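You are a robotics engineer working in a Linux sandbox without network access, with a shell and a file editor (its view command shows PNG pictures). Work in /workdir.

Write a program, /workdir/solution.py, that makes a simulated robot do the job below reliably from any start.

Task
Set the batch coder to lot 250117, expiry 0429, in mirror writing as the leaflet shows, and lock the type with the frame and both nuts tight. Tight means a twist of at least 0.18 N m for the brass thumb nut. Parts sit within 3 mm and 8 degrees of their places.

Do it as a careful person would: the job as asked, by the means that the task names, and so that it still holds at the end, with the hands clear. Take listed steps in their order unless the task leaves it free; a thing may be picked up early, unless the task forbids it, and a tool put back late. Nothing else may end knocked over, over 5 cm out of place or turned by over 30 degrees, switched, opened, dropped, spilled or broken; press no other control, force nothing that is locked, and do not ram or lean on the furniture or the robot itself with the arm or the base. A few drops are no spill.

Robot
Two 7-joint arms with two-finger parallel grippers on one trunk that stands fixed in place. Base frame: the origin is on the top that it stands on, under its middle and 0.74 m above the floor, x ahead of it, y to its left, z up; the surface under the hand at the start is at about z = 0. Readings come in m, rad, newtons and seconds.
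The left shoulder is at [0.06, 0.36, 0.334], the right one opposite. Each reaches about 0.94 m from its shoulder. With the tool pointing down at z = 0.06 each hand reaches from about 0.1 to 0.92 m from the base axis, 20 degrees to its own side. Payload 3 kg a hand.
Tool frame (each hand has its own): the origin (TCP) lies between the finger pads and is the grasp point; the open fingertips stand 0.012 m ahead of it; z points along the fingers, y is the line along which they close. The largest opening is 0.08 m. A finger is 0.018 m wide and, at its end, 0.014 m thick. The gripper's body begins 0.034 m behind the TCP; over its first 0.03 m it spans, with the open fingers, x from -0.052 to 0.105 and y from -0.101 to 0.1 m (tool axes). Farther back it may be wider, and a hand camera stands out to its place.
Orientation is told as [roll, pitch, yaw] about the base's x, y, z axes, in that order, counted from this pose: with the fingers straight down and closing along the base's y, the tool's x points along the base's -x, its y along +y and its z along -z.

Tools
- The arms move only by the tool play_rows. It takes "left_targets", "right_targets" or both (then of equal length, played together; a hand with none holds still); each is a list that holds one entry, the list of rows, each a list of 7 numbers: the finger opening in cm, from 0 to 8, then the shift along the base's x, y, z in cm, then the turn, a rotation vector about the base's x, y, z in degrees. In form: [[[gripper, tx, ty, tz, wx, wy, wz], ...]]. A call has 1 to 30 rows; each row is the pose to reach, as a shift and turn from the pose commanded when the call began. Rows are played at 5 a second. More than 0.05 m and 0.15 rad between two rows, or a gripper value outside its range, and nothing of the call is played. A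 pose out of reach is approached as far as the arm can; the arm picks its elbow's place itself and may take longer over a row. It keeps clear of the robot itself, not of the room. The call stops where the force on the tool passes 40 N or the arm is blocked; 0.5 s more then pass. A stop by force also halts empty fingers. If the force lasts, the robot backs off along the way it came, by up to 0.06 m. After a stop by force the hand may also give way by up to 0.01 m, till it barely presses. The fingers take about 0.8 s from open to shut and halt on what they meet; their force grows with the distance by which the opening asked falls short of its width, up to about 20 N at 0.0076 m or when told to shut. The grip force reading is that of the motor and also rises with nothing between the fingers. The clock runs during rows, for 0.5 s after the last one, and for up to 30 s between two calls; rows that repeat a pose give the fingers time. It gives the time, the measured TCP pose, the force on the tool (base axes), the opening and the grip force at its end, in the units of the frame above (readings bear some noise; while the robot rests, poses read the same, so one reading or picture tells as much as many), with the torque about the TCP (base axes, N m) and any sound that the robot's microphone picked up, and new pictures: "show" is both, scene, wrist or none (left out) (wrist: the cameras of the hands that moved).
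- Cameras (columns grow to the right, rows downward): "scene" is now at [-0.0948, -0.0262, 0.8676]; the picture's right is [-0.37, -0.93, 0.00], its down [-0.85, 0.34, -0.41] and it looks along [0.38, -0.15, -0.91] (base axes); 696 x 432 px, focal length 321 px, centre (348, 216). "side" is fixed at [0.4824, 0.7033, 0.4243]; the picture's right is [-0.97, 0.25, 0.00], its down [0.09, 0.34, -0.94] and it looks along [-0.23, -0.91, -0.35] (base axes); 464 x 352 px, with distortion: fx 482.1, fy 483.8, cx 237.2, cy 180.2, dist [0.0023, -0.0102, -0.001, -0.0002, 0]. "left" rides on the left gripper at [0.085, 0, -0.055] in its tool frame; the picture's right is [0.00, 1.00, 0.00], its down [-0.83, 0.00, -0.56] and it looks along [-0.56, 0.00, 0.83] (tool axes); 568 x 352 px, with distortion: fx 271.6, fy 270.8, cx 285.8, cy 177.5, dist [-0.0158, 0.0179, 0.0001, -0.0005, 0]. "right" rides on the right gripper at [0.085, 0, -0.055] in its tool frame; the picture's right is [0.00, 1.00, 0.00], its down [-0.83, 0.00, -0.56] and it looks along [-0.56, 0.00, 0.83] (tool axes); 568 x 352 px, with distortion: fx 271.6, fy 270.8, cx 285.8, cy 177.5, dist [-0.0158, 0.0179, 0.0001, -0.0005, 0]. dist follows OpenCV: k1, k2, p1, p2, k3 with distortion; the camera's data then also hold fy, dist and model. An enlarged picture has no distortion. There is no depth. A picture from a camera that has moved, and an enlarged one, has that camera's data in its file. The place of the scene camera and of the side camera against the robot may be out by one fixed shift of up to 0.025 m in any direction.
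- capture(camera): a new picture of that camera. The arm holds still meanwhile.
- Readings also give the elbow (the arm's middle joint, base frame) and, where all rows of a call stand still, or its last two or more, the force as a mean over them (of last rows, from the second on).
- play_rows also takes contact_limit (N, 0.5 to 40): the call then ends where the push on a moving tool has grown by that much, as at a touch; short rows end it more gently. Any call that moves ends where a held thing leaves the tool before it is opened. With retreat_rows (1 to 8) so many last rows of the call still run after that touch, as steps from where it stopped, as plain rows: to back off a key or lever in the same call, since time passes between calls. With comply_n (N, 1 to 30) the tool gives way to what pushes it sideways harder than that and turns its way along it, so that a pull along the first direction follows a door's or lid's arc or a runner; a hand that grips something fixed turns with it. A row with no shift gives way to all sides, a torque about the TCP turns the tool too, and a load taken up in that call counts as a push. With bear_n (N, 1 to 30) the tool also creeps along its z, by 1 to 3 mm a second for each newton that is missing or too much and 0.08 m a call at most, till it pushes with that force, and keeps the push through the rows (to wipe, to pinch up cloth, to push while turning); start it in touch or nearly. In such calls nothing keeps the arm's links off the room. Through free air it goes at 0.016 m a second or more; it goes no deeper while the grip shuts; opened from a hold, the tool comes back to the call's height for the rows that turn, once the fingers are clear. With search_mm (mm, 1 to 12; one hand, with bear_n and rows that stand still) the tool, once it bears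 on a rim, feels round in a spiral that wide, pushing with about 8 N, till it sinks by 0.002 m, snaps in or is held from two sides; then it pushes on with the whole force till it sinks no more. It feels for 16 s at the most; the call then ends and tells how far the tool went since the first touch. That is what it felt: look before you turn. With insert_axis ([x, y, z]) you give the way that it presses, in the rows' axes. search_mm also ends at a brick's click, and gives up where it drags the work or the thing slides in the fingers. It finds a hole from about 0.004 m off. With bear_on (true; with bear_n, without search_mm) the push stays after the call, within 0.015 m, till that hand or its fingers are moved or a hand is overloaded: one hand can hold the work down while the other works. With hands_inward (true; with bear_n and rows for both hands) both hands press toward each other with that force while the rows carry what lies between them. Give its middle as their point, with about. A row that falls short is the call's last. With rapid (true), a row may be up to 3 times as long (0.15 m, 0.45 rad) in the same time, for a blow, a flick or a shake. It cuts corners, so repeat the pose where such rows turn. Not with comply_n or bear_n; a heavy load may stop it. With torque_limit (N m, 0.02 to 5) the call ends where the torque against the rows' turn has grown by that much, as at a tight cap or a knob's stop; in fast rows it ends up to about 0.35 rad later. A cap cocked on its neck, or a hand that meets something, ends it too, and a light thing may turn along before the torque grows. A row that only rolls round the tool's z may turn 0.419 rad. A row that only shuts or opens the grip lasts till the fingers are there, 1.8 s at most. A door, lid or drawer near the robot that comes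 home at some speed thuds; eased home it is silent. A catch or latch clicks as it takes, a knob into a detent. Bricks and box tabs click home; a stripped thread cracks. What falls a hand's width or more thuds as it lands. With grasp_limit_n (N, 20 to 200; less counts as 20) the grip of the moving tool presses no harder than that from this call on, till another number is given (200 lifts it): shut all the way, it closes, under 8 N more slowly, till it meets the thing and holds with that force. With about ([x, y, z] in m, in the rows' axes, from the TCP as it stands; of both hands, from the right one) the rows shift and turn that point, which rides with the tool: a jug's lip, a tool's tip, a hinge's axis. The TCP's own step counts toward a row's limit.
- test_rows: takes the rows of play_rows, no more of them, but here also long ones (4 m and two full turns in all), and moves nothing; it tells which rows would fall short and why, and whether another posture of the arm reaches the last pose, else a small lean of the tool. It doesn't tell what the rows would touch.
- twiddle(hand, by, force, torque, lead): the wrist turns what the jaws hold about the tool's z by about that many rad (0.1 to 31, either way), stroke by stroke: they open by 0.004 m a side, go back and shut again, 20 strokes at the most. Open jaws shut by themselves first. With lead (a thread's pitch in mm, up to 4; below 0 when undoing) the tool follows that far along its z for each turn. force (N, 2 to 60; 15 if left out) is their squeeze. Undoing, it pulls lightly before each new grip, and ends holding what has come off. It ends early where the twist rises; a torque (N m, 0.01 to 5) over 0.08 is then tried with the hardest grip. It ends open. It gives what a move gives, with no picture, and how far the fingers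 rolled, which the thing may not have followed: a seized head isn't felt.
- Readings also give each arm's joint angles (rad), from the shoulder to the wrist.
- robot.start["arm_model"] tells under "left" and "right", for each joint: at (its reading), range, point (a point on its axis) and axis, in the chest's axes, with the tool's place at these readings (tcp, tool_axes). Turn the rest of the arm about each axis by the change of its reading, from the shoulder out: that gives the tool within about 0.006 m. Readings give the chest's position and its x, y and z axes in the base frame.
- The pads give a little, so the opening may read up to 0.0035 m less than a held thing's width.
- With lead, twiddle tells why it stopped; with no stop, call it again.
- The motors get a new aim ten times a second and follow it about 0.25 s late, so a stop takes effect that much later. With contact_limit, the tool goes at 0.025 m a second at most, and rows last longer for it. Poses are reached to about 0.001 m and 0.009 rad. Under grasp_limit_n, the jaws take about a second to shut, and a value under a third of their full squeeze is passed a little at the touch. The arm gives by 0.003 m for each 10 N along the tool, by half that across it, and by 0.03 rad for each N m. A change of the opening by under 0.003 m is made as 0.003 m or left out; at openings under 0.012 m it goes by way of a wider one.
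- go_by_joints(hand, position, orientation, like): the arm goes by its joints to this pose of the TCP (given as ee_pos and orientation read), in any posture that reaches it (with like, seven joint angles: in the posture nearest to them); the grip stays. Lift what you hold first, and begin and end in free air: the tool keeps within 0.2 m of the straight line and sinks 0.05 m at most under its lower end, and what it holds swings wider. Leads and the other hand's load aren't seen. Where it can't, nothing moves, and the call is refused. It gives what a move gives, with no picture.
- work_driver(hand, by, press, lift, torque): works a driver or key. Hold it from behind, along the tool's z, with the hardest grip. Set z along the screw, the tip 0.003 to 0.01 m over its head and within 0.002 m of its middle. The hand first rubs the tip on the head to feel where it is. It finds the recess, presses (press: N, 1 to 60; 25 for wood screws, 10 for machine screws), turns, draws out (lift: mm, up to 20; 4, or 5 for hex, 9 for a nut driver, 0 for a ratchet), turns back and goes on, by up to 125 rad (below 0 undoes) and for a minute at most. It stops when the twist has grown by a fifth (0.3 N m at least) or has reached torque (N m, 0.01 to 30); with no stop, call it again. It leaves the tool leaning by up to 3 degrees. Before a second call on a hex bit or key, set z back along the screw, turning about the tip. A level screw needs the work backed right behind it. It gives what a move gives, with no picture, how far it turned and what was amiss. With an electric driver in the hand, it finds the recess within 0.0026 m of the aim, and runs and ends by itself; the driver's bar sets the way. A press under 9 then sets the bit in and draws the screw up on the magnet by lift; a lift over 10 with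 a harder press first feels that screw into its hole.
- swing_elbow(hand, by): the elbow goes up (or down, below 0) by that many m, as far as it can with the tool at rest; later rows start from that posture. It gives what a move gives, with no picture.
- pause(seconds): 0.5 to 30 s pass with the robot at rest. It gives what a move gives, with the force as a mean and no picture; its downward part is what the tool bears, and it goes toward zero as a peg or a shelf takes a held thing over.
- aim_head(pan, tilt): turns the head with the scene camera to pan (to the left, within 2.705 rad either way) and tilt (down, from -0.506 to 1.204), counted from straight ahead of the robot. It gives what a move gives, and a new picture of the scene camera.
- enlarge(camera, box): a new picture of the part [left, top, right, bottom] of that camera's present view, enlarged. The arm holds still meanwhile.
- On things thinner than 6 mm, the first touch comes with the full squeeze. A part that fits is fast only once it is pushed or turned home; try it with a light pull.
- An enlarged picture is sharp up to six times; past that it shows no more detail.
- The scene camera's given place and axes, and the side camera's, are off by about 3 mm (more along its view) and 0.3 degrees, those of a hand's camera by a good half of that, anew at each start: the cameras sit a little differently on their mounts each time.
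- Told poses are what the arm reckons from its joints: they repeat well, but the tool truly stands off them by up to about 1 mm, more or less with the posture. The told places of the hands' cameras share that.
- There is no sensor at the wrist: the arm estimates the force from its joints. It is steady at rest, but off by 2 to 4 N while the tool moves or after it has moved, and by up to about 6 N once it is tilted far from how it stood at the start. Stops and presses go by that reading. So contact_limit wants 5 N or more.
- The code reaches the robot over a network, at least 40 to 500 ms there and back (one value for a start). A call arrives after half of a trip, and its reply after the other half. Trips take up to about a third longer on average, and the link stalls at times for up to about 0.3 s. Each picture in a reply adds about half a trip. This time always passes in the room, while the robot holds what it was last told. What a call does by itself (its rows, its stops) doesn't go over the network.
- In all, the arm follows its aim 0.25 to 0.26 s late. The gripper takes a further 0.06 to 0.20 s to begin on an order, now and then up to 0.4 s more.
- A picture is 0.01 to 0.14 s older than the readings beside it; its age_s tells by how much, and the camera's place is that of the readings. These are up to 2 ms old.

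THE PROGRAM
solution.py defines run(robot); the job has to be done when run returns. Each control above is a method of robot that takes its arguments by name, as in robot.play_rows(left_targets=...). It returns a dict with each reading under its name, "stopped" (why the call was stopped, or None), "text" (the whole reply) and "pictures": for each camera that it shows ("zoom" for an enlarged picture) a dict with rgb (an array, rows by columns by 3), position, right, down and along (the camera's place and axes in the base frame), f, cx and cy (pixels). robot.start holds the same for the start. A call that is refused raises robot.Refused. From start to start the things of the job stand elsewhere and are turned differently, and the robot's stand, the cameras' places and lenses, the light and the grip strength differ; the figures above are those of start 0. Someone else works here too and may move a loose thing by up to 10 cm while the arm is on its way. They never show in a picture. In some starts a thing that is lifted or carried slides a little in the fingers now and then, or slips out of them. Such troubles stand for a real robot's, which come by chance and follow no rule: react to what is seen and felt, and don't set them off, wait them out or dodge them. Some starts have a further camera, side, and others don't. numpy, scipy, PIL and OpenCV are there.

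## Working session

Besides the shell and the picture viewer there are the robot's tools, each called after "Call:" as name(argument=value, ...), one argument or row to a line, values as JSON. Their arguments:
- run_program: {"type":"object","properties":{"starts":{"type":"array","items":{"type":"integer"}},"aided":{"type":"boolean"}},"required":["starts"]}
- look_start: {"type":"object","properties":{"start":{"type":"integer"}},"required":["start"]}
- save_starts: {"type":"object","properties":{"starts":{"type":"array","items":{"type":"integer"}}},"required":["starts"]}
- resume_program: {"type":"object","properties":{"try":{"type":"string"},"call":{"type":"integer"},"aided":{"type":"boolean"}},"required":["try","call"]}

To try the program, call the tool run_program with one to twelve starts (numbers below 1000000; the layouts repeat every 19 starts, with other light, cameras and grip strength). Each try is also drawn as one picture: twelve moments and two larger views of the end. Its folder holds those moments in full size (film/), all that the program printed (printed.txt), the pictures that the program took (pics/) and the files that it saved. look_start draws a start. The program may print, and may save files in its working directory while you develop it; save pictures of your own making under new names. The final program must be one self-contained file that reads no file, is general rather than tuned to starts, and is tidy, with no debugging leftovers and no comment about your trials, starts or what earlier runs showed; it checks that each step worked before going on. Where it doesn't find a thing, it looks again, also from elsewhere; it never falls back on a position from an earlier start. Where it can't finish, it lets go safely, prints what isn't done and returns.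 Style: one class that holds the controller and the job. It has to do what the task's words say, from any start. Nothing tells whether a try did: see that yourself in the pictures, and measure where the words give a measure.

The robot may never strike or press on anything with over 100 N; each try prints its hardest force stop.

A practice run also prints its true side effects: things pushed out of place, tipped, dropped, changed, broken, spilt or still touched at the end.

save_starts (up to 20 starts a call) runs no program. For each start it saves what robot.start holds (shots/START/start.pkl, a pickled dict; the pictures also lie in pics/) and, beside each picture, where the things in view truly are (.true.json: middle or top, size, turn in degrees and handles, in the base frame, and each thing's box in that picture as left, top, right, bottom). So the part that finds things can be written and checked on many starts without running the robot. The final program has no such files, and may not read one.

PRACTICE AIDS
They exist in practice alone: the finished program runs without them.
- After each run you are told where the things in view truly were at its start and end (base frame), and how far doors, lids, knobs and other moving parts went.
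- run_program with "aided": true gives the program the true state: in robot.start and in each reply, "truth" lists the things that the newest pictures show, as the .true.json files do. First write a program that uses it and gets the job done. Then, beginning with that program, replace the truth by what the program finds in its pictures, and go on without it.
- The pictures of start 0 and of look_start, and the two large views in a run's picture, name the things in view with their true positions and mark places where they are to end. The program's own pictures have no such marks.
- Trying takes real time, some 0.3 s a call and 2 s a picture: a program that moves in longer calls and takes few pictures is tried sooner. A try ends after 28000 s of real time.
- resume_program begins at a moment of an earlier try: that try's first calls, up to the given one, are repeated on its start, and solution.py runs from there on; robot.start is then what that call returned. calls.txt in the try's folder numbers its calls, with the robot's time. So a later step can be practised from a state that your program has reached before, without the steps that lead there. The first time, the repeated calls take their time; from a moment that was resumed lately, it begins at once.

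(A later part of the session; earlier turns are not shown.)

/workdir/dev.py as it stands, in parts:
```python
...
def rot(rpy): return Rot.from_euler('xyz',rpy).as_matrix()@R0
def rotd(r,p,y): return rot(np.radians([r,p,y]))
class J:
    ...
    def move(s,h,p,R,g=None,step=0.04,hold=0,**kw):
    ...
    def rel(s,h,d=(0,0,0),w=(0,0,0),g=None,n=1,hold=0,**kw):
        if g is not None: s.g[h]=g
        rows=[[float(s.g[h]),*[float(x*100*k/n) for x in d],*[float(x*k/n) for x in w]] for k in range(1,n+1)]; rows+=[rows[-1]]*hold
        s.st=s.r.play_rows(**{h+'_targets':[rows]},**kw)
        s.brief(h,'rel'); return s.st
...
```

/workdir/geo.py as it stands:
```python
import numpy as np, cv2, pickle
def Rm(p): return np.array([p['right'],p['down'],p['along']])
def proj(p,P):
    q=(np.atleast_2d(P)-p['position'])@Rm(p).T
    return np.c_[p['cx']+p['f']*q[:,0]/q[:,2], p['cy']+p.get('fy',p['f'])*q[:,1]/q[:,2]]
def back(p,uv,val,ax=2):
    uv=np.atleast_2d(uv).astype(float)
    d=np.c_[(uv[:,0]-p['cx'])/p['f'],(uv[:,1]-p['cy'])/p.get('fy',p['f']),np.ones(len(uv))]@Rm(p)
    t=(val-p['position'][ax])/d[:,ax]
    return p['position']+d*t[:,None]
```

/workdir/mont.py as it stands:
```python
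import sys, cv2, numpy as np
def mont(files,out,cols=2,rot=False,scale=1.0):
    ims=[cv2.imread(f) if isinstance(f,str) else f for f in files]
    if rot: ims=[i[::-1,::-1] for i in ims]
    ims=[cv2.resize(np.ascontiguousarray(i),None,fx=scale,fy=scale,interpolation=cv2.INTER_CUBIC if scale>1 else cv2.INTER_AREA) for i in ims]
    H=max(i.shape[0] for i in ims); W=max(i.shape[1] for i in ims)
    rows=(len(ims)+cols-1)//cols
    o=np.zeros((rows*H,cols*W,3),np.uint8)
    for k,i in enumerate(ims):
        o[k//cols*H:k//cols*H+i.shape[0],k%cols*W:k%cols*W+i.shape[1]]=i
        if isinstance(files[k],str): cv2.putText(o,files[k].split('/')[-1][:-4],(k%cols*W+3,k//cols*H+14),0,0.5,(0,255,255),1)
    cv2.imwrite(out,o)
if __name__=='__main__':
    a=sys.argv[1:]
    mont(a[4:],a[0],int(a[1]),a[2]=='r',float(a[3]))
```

View /workdir/v/b.png

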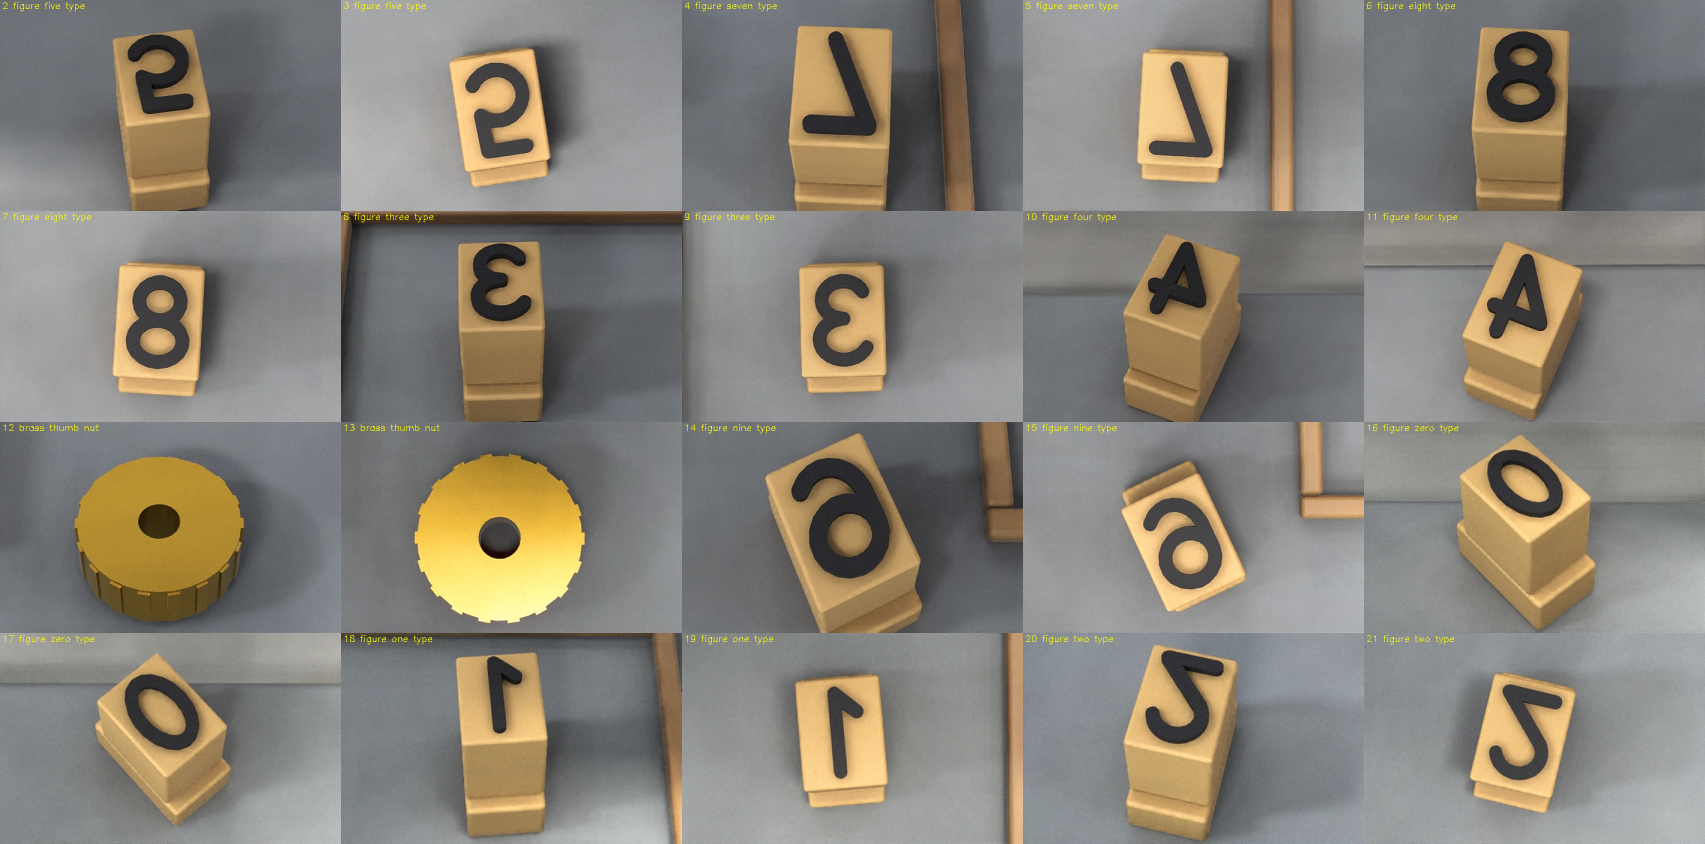

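View /workdir/v/a.png

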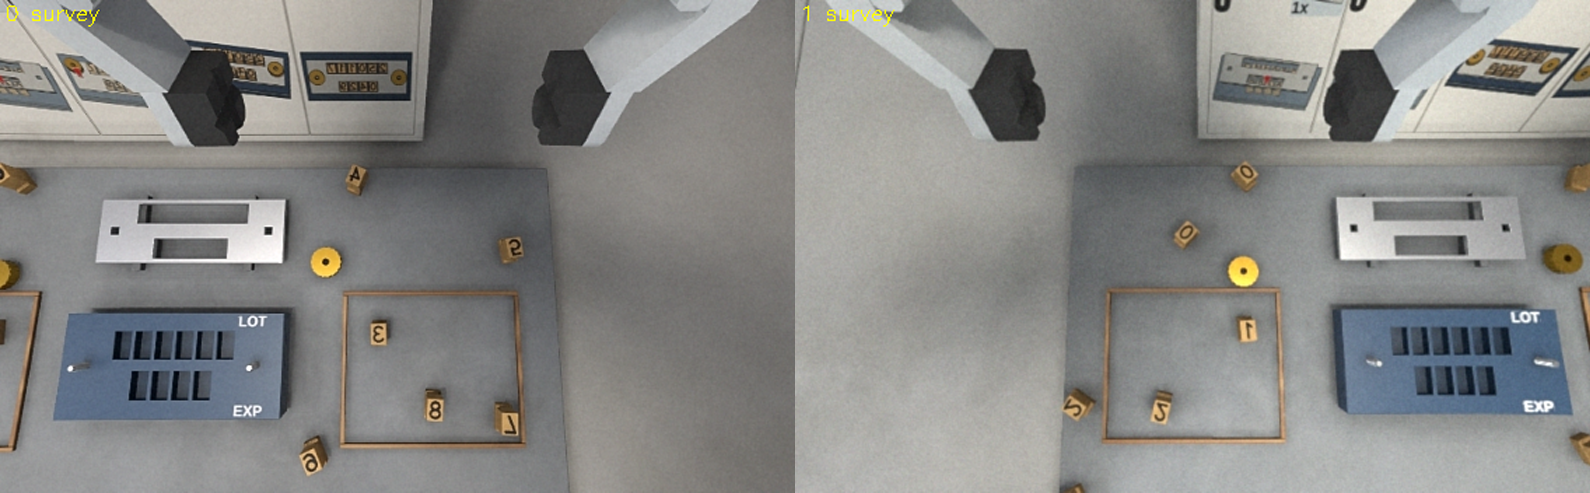

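```bash
cd /workdir; cat > /tmp/dims2.py <<'E'
import sys; sys.path.insert(0,'/workdir')
from geo import *
from mont import mont
import itertools
from scipy.spatial.transform import Rotation as Rot
from scipy.optimize import least_squares
from scipy.ndimage import map_coordinates
np.set_printoptions(precision=2,suppress=True,linewidth=150)
L=[l for r in ('004_start14','004_start4') for l in pickle.load(open(f'runs/{r}/log.pkl','rb')) if 'figure' in l['tag']]
def boxedges(lo,hi,r,n=10):
    lo=np.array(lo)+r;hi=np.array(hi)-r;out=[]
    for a in range(3):
        b,c=(a+1)%3,(a+2)%3
        for sb,sc in itertools.product((-1,1),repeat=2):
            for t in np.linspace(.12,.88,n):
                p=np.zeros(3);p[a]=lo[a]+t*(hi[a]-lo[a]);p[b]=hi[b] if sb>0 else lo[b];p[c]=hi[c] if sc>0 else lo[c]
                out.append([p,np.eye(3)[a],sb*np.eye(3)[b],sc*np.eye(3)[c]])
    return np.array(out)
def model(d):
    w,bl,fl,fh,H,r,bw=d
    B=[([-w/2,-fl/2,0],[w/2,fl/2,fh]),([-bw/2,-bl/2,fh-1],[bw/2,bl/2,H])]
    return np.vstack([boxedges(*b,r) for b in B]),B
def hits(c,P,lo,hi,t1):
    D=P-c; a=(np.array(lo)-c)/D;b=(np.array(hi)-c)/D
    t0=np.minimum(a,b).max(1);t=np.maximum(a,b).min(1); return (t0<t)&(t0<t1)
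d0=np.array([13,17,22,8,25,0.6,13.])
def pose(x,t): return Rot.from_rotvec(np.radians(x[3:6])).as_matrix()@Rot.from_euler('z',t['yaw'],degrees=True).as_matrix(), np.array([*t['centre'][:2],0.008])+x[:3]/1000
def obs(l,x,d,rng):
    p=l['pic'];R,c=pose(x,l['thing']);E,B=model(d);cam=(p['position']-c)@R*1000
    v=cam-E[:,0]; f1=(v*E[:,2]).sum(1)>0; f2=(v*E[:,3]).sum(1)>0
    m=np.cross(E[:,1],v);m/=np.linalg.norm(m,axis=1)[:,None];m*=np.sign((m*(E[:,2]+E[:,3])).sum(1))[:,None]
    sil=f1!=f2
    for lo,hi in B: sil&=~hits(cam,E[:,0]+m*(d[5]*1.45+0.3),lo,hi,9)
    im=cv2.GaussianBlur(p['rgb'].astype(np.float32),(0,0),0.8); g=(im[...,0]-im[...,2])
    Wd=lambda Q:Q@R.T/1000+c
    uv=proj(p,Wd(E[:,0]+m*d[5])); t=proj(p,Wd(E[:,0]+m*d[5]+E[:,1]*.1))-uv; n=np.c_[t[:,1],-t[:,0]]; n/=np.linalg.norm(n,axis=1)[:,None]
    n*=np.sign(((proj(p,Wd(E[:,0]+m*(d[5]+.1)))-uv)*n).sum(1))[:,None]
    s=np.arange(-rng-1,rng+1.01,0.25); q=uv[:,None]+n[:,None]*s[None,:,None]
    prof=map_coordinates(g,[q[...,1]-.5,q[...,0]-.5],order=1,mode='nearest')
    G=prof[:,:-8]-prof[:,8:]; k=G.argmax(1); w=np.clip(G.max(1)/15,0,1)*sil*((uv>3).all(1)&(uv<[564,348]).all(1))
    return m,n,uv+n*s[4:-4][k][:,None],w
def res(l,x,d,o,E):
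    m,n,t,w=o;R,c=pose(x,l['thing']);return (w*((proj(l['pic'],(E[:,0]+m*d[5])@R.T/1000+c)-t)*n).sum(1))[w>0]
X=np.zeros((len(L),6));E0=model(d0)[0]
for i,l in enumerate(L):
    for rng in (30,20,12,8,5):
        o=obs(l,X[i],d0,rng); X[i]=least_squares(lambda x:np.r_[res(l,x,d0,o,E0),x*[.1,.1,1,10,10,.1]],X[i],loss='cauchy',f_scale=rng/5).x
d=d0
for it in range(3):
    O=[obs(l,x,d,4) for l,x in zip(L,X)]
    def f(z):
        E=model(z[:7])[0];return np.concatenate([np.r_[res(l,x,z[:7],o,E),x*[.1,.1,.5,10,10,.1]] for l,x,o in zip(L,z[7:].reshape(-1,6),O)]+[[(z[2]-22)*1000]])
    r=least_squares(f,np.r_[d,X.ravel()],loss='soft_l1',f_scale=0.5,max_nfev=8); d=r.x[:7];X=r.x[7:].reshape(-1,6);print(d,np.median(abs(r.fun)))
print(X[:20])
ims=[];G={}
for l,x in zip(L,X):
    R,c=pose(x,l['thing']); s=16
    a,b=np.meshgrid((np.arange(16*s)+.5)/s-8,10-(np.arange(20*s)+.5)/s)
    uv=proj(l['pic'],np.c_[a.ravel(),b.ravel(),np.full(a.size,26)]@R.T/1000+c).astype(np.float32).reshape(20*s,16*s,2)-.5
    v=(l['pic']['position']-c); 
    if v[2]/np.linalg.norm(v)>0.93 or 'zero' in l['tag'] or 'four' in l['tag']: G.setdefault(l['tag'],[]).append((v[2]/np.linalg.norm(v),cv2.remap(l['pic']['rgb'],uv[...,0],uv[...,1],cv2.INTER_CUBIC)))
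G={k:max(v,key=lambda a:a[0])[1] for k,v in G.items()}
pickle.dump(G,open('/tmp/glyphs.pkl','wb'))
for k,im in G.items():
    im=im[:,:,::-1].copy()
    for u in range(-8,9,2):
        for v in range(-10,11,2): cv2.circle(im,((u+8)*16,(10-v)*16),2 if u and v else 3,(255,0,0) if u and v else (0,0,255),-1)
    ims.append(im)
mont(ims,'v/a.png',5,False,1.25)
E
time python3 /tmp/dims2.py
```

```text
[13.06 17.25 22.    8.71 25.04  0.78 13.09] 0.2647459789828725
[13.08 17.29 22.    8.71 25.05  0.87 13.09] 0.2684264501206551
[13.07 17.28 22.    8.6  25.04  0.87 13.08] 0.2581679642332907
[[-2.08  1.27 -1.56  0.05 -0.01 -0.4 ]
 [-1.91  1.03 -0.32 -0.01  0.33 -0.22]
 [ 0.24  0.71 -0.24 -0.4  -7.16 -0.3 ]
 [-2.05  0.05  0.3  -1.55  1.22  0.29]
 [-1.59  0.77 -1.52 -0.17  0.   -0.73]
 [-1.73  0.73  0.2  -0.61  0.9   0.03]
 [-1.6   0.8  -1.5   0.04  0.    0.01]
 [-2.05  1.95 -0.45  2.9   0.92 -0.25]
 [-1.61  0.78 -1.59 -0.    0.    0.46]
 [-1.82  0.92 -1.24  0.01 -0.01  0.52]
 [-1.5   0.59 -1.49  0.07 -0.06 -0.15]
 [-1.33  0.63 -0.1   0.05 -1.29 -0.33]
 [ 1.8   1.88 -1.8   0.07  0.02  0.15]
 [ 1.14  1.76 -2.21  0.02  0.    0.24]
 [ 1.61  2.06 -1.53  0.06  0.   -0.35]
 [ 0.42  1.88 -1.88 -0.02  0.1  -0.32]
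 [ 1.79  1.97 -1.75  0.01 -0.02 -0.35]
 [ 0.23  1.96 -1.77 -0.01  0.56 -0.29]
 [ 0.91 -0.54 -1.84 -0.03 -0.02  0.58]
 [ 0.97 -0.61 -1.96 -0.03 -0.02  0.52]]
real	0m25.288s
user	0m29.324s
sys	0m0.439s
```

View /workdir/v/a.png

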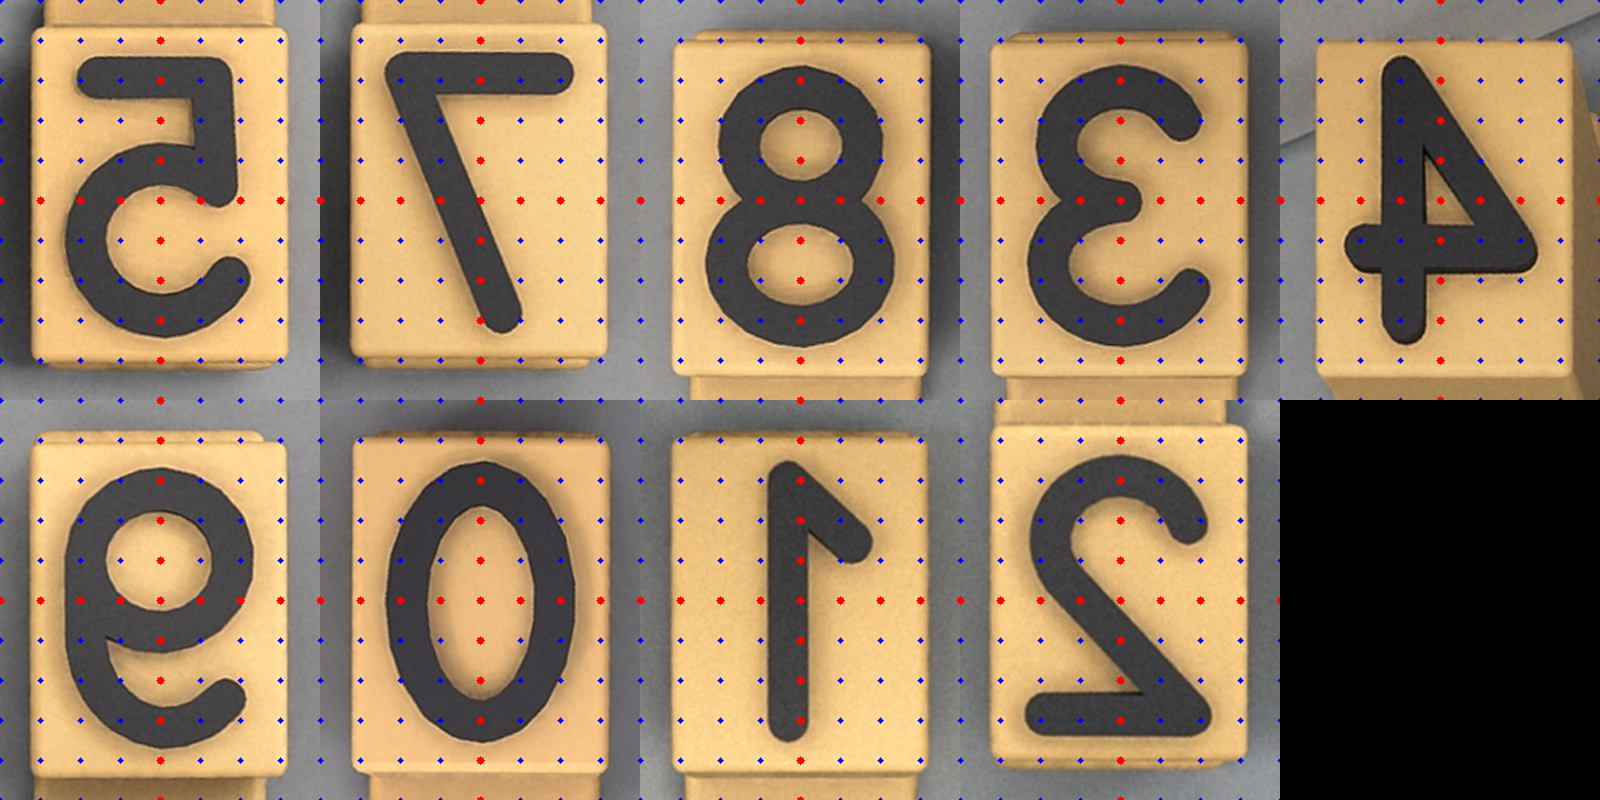

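```bash
cd /workdir; python3 - <<'E'
from dev import *
from geo import *
np.set_printoptions(precision=4,suppress=True,linewidth=150)
for s in range(19):
    st=pickle.load(open(f'shots/{s}/start.pkl','rb')); o=[]
    for h in('left','right'):
        p=st['pictures'][h];R=rot(st[h+'_orientation']); o+=[(p['position']-st[h+'_ee_pos'])@R,p['along']@R]
    if s<6: print(s,*o,p['f'],p['cx'],p['cy'])
L=pickle.load(open('runs/004_start14/log.pkl','rb'))
for l in L[2:9]:
    h='right';p=l['pic'];st=l['st'];R=rot(st[h+'_orientation']); print((p['position']-st[h+'_ee_pos'])@R,p['along']@R,p['right']@R,p['f'],p['rgb'].shape)
E
cat > solution.py <<'E'
import sys; sys.path.insert(0,'/workdir')
from dev import *
def run(robot):
    j=J(robot)
    f=open('log.txt','w'); sys.stdout=f
    def T(h,rows):
        r=robot.test_rows(**{h+'_targets':[rows]}); print({k:v for k,v in r.items() if k not in('truth',)})
    j.move('right',[0.4,-0.35,0.3],rotd(0,0,0)); j.move('left',[0.4,0.35,0.3],rotd(0,0,0))
    T('left',[[8,0,0,-20,0,0,0]])
    T('left',[[8,0,0,-20,0,0,0],[8,-22,0,-26,0,0,0],[8,0,0,0,0,0,0]])
    T('left',[[8,0,0,-20,0,0,90],[8,0,0,-20,0,0,180],[8,0,0,-20,0,0,270]])
    T('left',[[8,0,0,-20,0,0,-90],[8,0,0,-20,0,0,-180]])
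    T('left',[[8,0,-70,0,0,0,0]])
    T('right',[[8,-22,70,-26,0,0,0]])
    T('right',[[8,-22,70,-26,0,0,180]])
    r=robot.go_by_joints(hand='left',position=[0.3,0.55,0.35],orientation=[0,0,0]); print(r['text']); j.st=r
    T('right',[[8,-22,70,-26,0,0,0]])
    for a in (dict(hand='left',position=[0.1,0.36,0.05],orientation=[0,0,0]),):
        try: r=robot.go_by_joints(**a); print(r['text'])
        except robot.Refused as e: print('refused',e)
    for k in range(6): j.rel('left',[0.0002,0,0])
    for k in range(4): j.rel('left',[0,0,-0.0003])
    for k in range(4): j.rel('left',w=[0,0,0.2])
    for g in (3,2.7,2.5,2.0,1.7,2.0): j.rel('left',g=g)
    r=robot.pause(seconds=0.5); print(r['text'])
    f.close()
E
```

```text
0 [ 0.0851  0.0007 -0.0554] [-0.5619 -0.0005  0.8272] [ 0.0843  0.0001 -0.0539] [-0.5623 -0.0007  0.8269] 271.6 285.8 177.5
1 [ 0.0856 -0.0005 -0.0552] [-0.562  -0.0018  0.8272] [ 0.0852  0.0009 -0.0538] [-0.5613 -0.0024  0.8277] 271.6 285.8 177.5
2 [ 0.0845 -0.0001 -0.0557] [-0.5636  0.0014  0.8261] [ 0.0851 -0.0007 -0.0539] [-0.564   0.0013  0.8259] 271.6 285.8 177.5
3 [ 0.0844  0.0001 -0.0557] [-0.5602 -0.0005  0.8283] [ 0.0851 -0.0009 -0.054 ] [-0.5616 -0.0007  0.8274] 271.6 285.8 177.5
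4 [ 0.0846  0.0001 -0.0555] [-0.5639  0.0001  0.8258] [ 0.0852 -0.0005 -0.0539] [-0.5635 -0.0003  0.8261] 271.6 285.8 177.5
5 [ 0.0851 -0.0001 -0.0555] [-0.5621 -0.0015  0.827 ] [ 0.0856  0.0008 -0.0537] [-0.5627  0.0002  0.8266] 271.6 285.8 177.5
[ 0.085  -0.0002 -0.0539] [-0.5626 -0.0017  0.8267] [-0.0019  1.      0.0009] 1610.9 (351, 568, 3)
[ 0.0847 -0.0006 -0.0541] [-0.562   0.0003  0.8271] [-0.0001  1.     -0.0004] 1635.7 (351, 568, 3)
[ 0.0851 -0.0005 -0.0541] [-0.5608 -0.0005  0.8279] [-0.0004  1.      0.0004] 1633.4 (351, 568, 3)
[ 0.0846 -0.0009 -0.054 ] [-0.5614 -0.0005  0.8275] [-0.0007  1.      0.0002] 1638.0 (351, 568, 3)
[ 0.0848 -0.0009 -0.054 ] [-0.563   0.0009  0.8265] [-0.0007  1.     -0.0016] 1635.7 (351, 568, 3)
[ 0.0847 -0.0007 -0.0543] [-0.5627  0.0004  0.8267] [-0.0004  1.     -0.0009] 1638.0 (351, 568, 3)
[ 0.0848 -0.0009 -0.0541] [-0.5618 -0.0002  0.8273] [0.0008 1.     0.0007] 1608.7 (351, 568, 3)
```

Call:
run_program(
  starts=[1],
)

```text
start 1: the program ran to its end; ended at 30 s after 33 calls; force stops 0; side effects: none; picture: runs/005_start1/film.png
truly, at the start (base frame, m): blue type holder middle [0.27, 0.08, 0.029], turned -90.0 degrees; figure zero type middle [0.351, 0.388, 0.021], turned 101.0 degrees; figure zero type middle [0.464, 0.102, 0.007], turned 5.0 degrees; figure one type middle [0.463, 0.235, 0.007], turned 177.0 degrees; figure one type middle [0.177, 0.357, 0.021], turned -26.0 degrees; figure two type middle [0.187, 0.18, 0.021], turned 87.0 degrees; figure two type middle [0.16, 0.13, 0.021], turned -82.0 degrees; figure four type middle [0.377, -0.045, 0.021], turned -72.0 degrees; figure five type middle [0.287, -0.269, 0.007], turned 41.0 degrees; figure seven type middle [0.183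, 0.021, 0.021], turned -94.0 degrees; figure nine type middle [0.159, -0.07, 0.021], turned 113.0 degrees; locking frame middle [0.385, 0.08, 0.019], turned -90.0 degrees; brass thumb nut middle [0.359, 0.227, 0.014], turned 138.0 degrees; brass thumb nut middle [0.408, 0.193, 0.014], turned 86.0 degrees; coder leaflet middle [0.575, 0.08, 0.133], turned -90.0 degrees; coder work board middle [0.3, 0.08, 0.008], turned -90.0 degrees
truly, at the end (base frame, m): blue type holder middle [0.27, 0.08, 0.029], turned -90.0 degrees; figure zero type middle [0.351, 0.388, 0.021], turned 101.0 degrees; figure zero type middle [0.464, 0.102, 0.007], turned 5.0 degrees; figure one type middle [0.463, 0.235, 0.007], turned 177.0 degrees; figure one type middle [0.177, 0.357, 0.021], turned -26.0 degrees; figure two type middle [0.187, 0.18, 0.021], turned 87.0 degrees; figure two type middle [0.16, 0.13, 0.021], turned -82.0 degrees; figure four type middle [0.377, -0.045, 0.021], turned -72.0 degrees; figure five type middle [0.287, -0.269, 0.007], turned 41.0 degrees; figure seven type middle [0.183, 0.021, 0.021], turned -94.0 degrees; figure nine type middle [0.159, -0.07, 0.021], turned 113.0 degrees; locking frame middle [0.385, 0.08, 0.019], turned -90.0 degrees; brass thumb nut middle [0.359, 0.227, 0.014], turned 138.0 degrees; brass thumb nut middle [0.408, 0.193, 0.014], turned 86.0 degrees; figure eight type middle [0.235, -0.135, 0.021], turned -93.0 degrees; figure three type middle [0.295, -0.089, 0.021], turned -88.0 degrees
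```

```bash
cd /workdir; cat runs/005*/log.txt | cut -c1-900 | grep -v "^right_\|^chest"
```

```text
move 3.0 right [0.3994, -0.3496, 0.2995] [0.002, 0.0, 0.0] F [-0.2, 1.1, 0.2] T [-0.02, -0.06, -0.21] w 0.0801 0.1 None []
move 4.7 left [0.3993, 0.3502, 0.3002] [0.003, -0.002, 0.002] F [-0.1, 0.5, 1.0] T [-0.1, 0.0, 0.03] w 0.0801 0.0 None []
{'stopped': None, 'text': 'every row is in reach', 'every row is in reach': '', 'pictures': {}}
{'stopped': None, 'text': 'left hand would fall short: row 2, 3 (row 2: joint 4 at its end (1 is at the shoulder); short by 0.132 m and 0.0 rad; another posture of the arm reaches the last pose)', 'left hand would fall short': 'row 2, 3 (row 2: joint 4 at its end (1 is at the shoulder); short by 0.132 m and 0.0 rad; another posture of the arm reaches the last pose)', 'pictures': {}}
{'stopped': None, 'text': 'left hand would fall short: row 2, 3 (row 2: joint 7 at its end (1 is at the shoulder); short by 0.0 m and 0.175 rad; another posture of the arm reaches the last pose)', 'left hand would fall short': 'row 2, 3 (row 2: joint 7 at its end (1 is at the shoulder); short by 0.0 m and 0.175 rad; another posture of the arm reaches the last pose)', 'pictures': {}}
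{'stopped': None, 'text': 'every row is in reach', 'every row is in reach': '', 'pictures': {}}
{'stopped': None, 'text': 'left hand would fall short: row 1 (row 1: the arm would meet the other arm; short by 0.105 m and 0.0 rad; no clear posture reaches the last pose from here)', 'left hand would fall short': 'row 1 (row 1: the arm would meet the other arm; short by 0.105 m and 0.0 rad; no clear posture reaches the last pose from here)', 'pictures': {}}
{'stopped': None, 'text': "right hand would fall short: row 1 (row 1: the arm would meet the robot's body; short by 0.11 m and 0.0 rad; no clear posture reaches the last pose from here)", 'right hand would fall short': "row 1 (row 1: the arm would meet the robot's body; short by 0.11 m and 0.0 rad; no clear posture reaches the last pose from here)", 'pictures': {}}
{'stopped': None, 'text': "right hand would fall short: row 1 (row 1: the arm would meet the robot's body; short by 0.073 m and 0.297 rad; no clear posture reaches the last pose from here)", 'right hand would fall short': "row 1 (row 1: the arm would meet the robot's body; short by 0.073 m and 0.297 rad; no clear posture reaches the last pose from here)", 'pictures': {}}
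t: 7.4
left_ee_pos: [0.2999, 0.55, 0.3495]
left_orientation: [-0.005, -0.003, -0.002]
left_ft_force: [0.3, -0.3, 0.3]
left_ft_torque: [-0.08, -0.08, 0.02]
left_width: 0.0801
left_grasp_force: 0.0
left_joint angles: [-0.461, -0.819, -0.183, 2.728, -0.136, 1.227, -0.543]
left_elbow: [-0.1039, 0.2951, 0.6091]
{'stopped': None, 'text': "right hand would fall short: row 1 (row 1: the arm would meet the robot's body; short by 0.11 m and 0.0 rad; no clear posture reaches the last pose from here)", 'right hand would fall short': "row 1 (row 1: the arm would meet the robot's body; short by 0.11 m and 0.0 rad; no clear posture reaches the last pose from here)", 'pictures': {}}
refused it found no way there; nothing moved
rel 8.6 left [0.2999, 0.5501, 0.3499] [0.0, -0.002, 0.0] F [0.1, -0.4, 0.7] T [0.03, -0.18, -0.05] w 0.0801 0.0 None []
rel 9.4 left [0.2999, 0.5501, 0.35] [0.0, -0.002, 0.0] F [0.1, -0.4, 0.8] T [0.02, -0.18, -0.03] w 0.0801 0.1 None []
rel 10.3 left [0.3011, 0.5503, 0.3502] [-0.002, -0.002, 0.0] F [0.2, 0.0, 0.8] T [0.04, -0.07, 0.04] w 0.0801 0.0 None []
rel 11.2 left [0.301, 0.5503, 0.3502] [0.0, -0.002, 0.0] F [0.3, 0.1, 0.8] T [0.03, -0.06, 0.05] w 0.0801 0.0 None []
rel 12.1 left [0.301, 0.5503, 0.3502] [0.0, -0.002, 0.0] F [0.3, 0.1, 0.8] T [0.03, -0.07, 0.06] w 0.0801 0.1 None []
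rel 13.0 left [0.301, 0.5502, 0.3502] [0.0, -0.002, 0.0] F [0.2, 0.1, 0.7] T [0.04, -0.05, 0.04] w 0.0801 0.1 None []
rel 13.8 left [0.301, 0.5502, 0.3502] [0.0, -0.002, 0.0] F [0.2, 0.1, 0.8] T [0.04, -0.07, 0.04] w 0.0801 0.1 None []
rel 14.7 left [0.301, 0.5503, 0.3492] [-0.002, -0.002, 0.0] F [-0.3, 0.4, 1.4] T [-0.08, -0.09, 0.09] w 0.0801 0.1 None []
rel 15.6 left [0.301, 0.5502, 0.3495] [0.0, -0.002, 0.0] F [-0.2, 0.6, 1.3] T [-0.11, -0.06, 0.1] w 0.0801 0.0 None []
rel 16.5 left [0.3009, 0.55, 0.3481] [-0.002, -0.002, 0.0] F [0.0, 0.4, 1.4] T [0.0, -0.15, 0.03] w 0.0801 0.0 None []
rel 17.4 left [0.3009, 0.55, 0.3482] [0.0, -0.002, 0.0] F [-0.1, 0.3, 1.5] T [0.02, -0.14, 0.02] w 0.0801 0.0 None []
rel 18.3 left [0.3009, 0.55, 0.3481] [-0.002, -0.002, 0.009] F [-0.2, 0.4, 1.4] T [-0.07, -0.11, 0.02] w 0.0801 0.0 None []
rel 19.1 left [0.3009, 0.55, 0.3481] [0.0, -0.002, 0.009] F [-0.1, 0.4, 1.4] T [-0.06, -0.07, 0.0] w 0.0801 0.1 None []
rel 20.0 left [0.3009, 0.55, 0.3482] [0.0, -0.001, 0.017] F [-0.2, 0.3, 1.3] T [0.02, -0.12, -0.08] w 0.0801 0.1 None []
rel 21.5 left [0.3009, 0.55, 0.348] [-0.002, -0.001, 0.017] F [-0.1, 0.3, 1.2] T [0.04, -0.11, -0.07] w 0.0297 0.0 None []
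rel 22.9 left [0.3009, 0.55, 0.3483] [-0.002, -0.001, 0.017] F [-0.1, 0.5, 1.2] T [-0.03, -0.14, 0.02] w 0.0268 0.0 None []
rel 24.2 left [0.3009, 0.55, 0.3483] [-0.002, -0.001, 0.017] F [-0.1, 0.5, 1.2] T [-0.05, -0.16, 0.01] w 0.0238 0.0 None []
rel 25.6 left [0.3009, 0.55, 0.3482] [-0.002, -0.001, 0.017] F [-0.1, 0.4, 1.2] T [-0.02, -0.15, 0.03] w 0.0198 0.1 None []
rel 27.0 left [0.3009, 0.55, 0.3482] [-0.002, -0.001, 0.017] F [-0.1, 0.5, 1.2] T [0.0, -0.14, 0.01] w 0.0167 0.1 None []
rel 28.4 left [0.3009, 0.55, 0.3481] [-0.002, -0.001, 0.017] F [-0.1, 0.4, 1.2] T [0.0, -0.14, 0.03] w 0.0198 0.0 None []
t: 29.6
left_ee_pos: [0.3009, 0.55, 0.3482]
left_orientation: [-0.002, -0.001, 0.017]
left_ft_force: [-0.1, 0.4, 1.2]
left_mean force: [-0.12, 0.43, 1.21]
left_ft_torque: [-0.04, -0.16, 0.0]
left_width: 0.0198
left_grasp_force: 0.0
left_joint angles: [-0.466, -0.813, -0.178, 2.73, -0.136, 1.222, -0.524]
left_elbow: [-0.1021, 0.295, 0.61]
```

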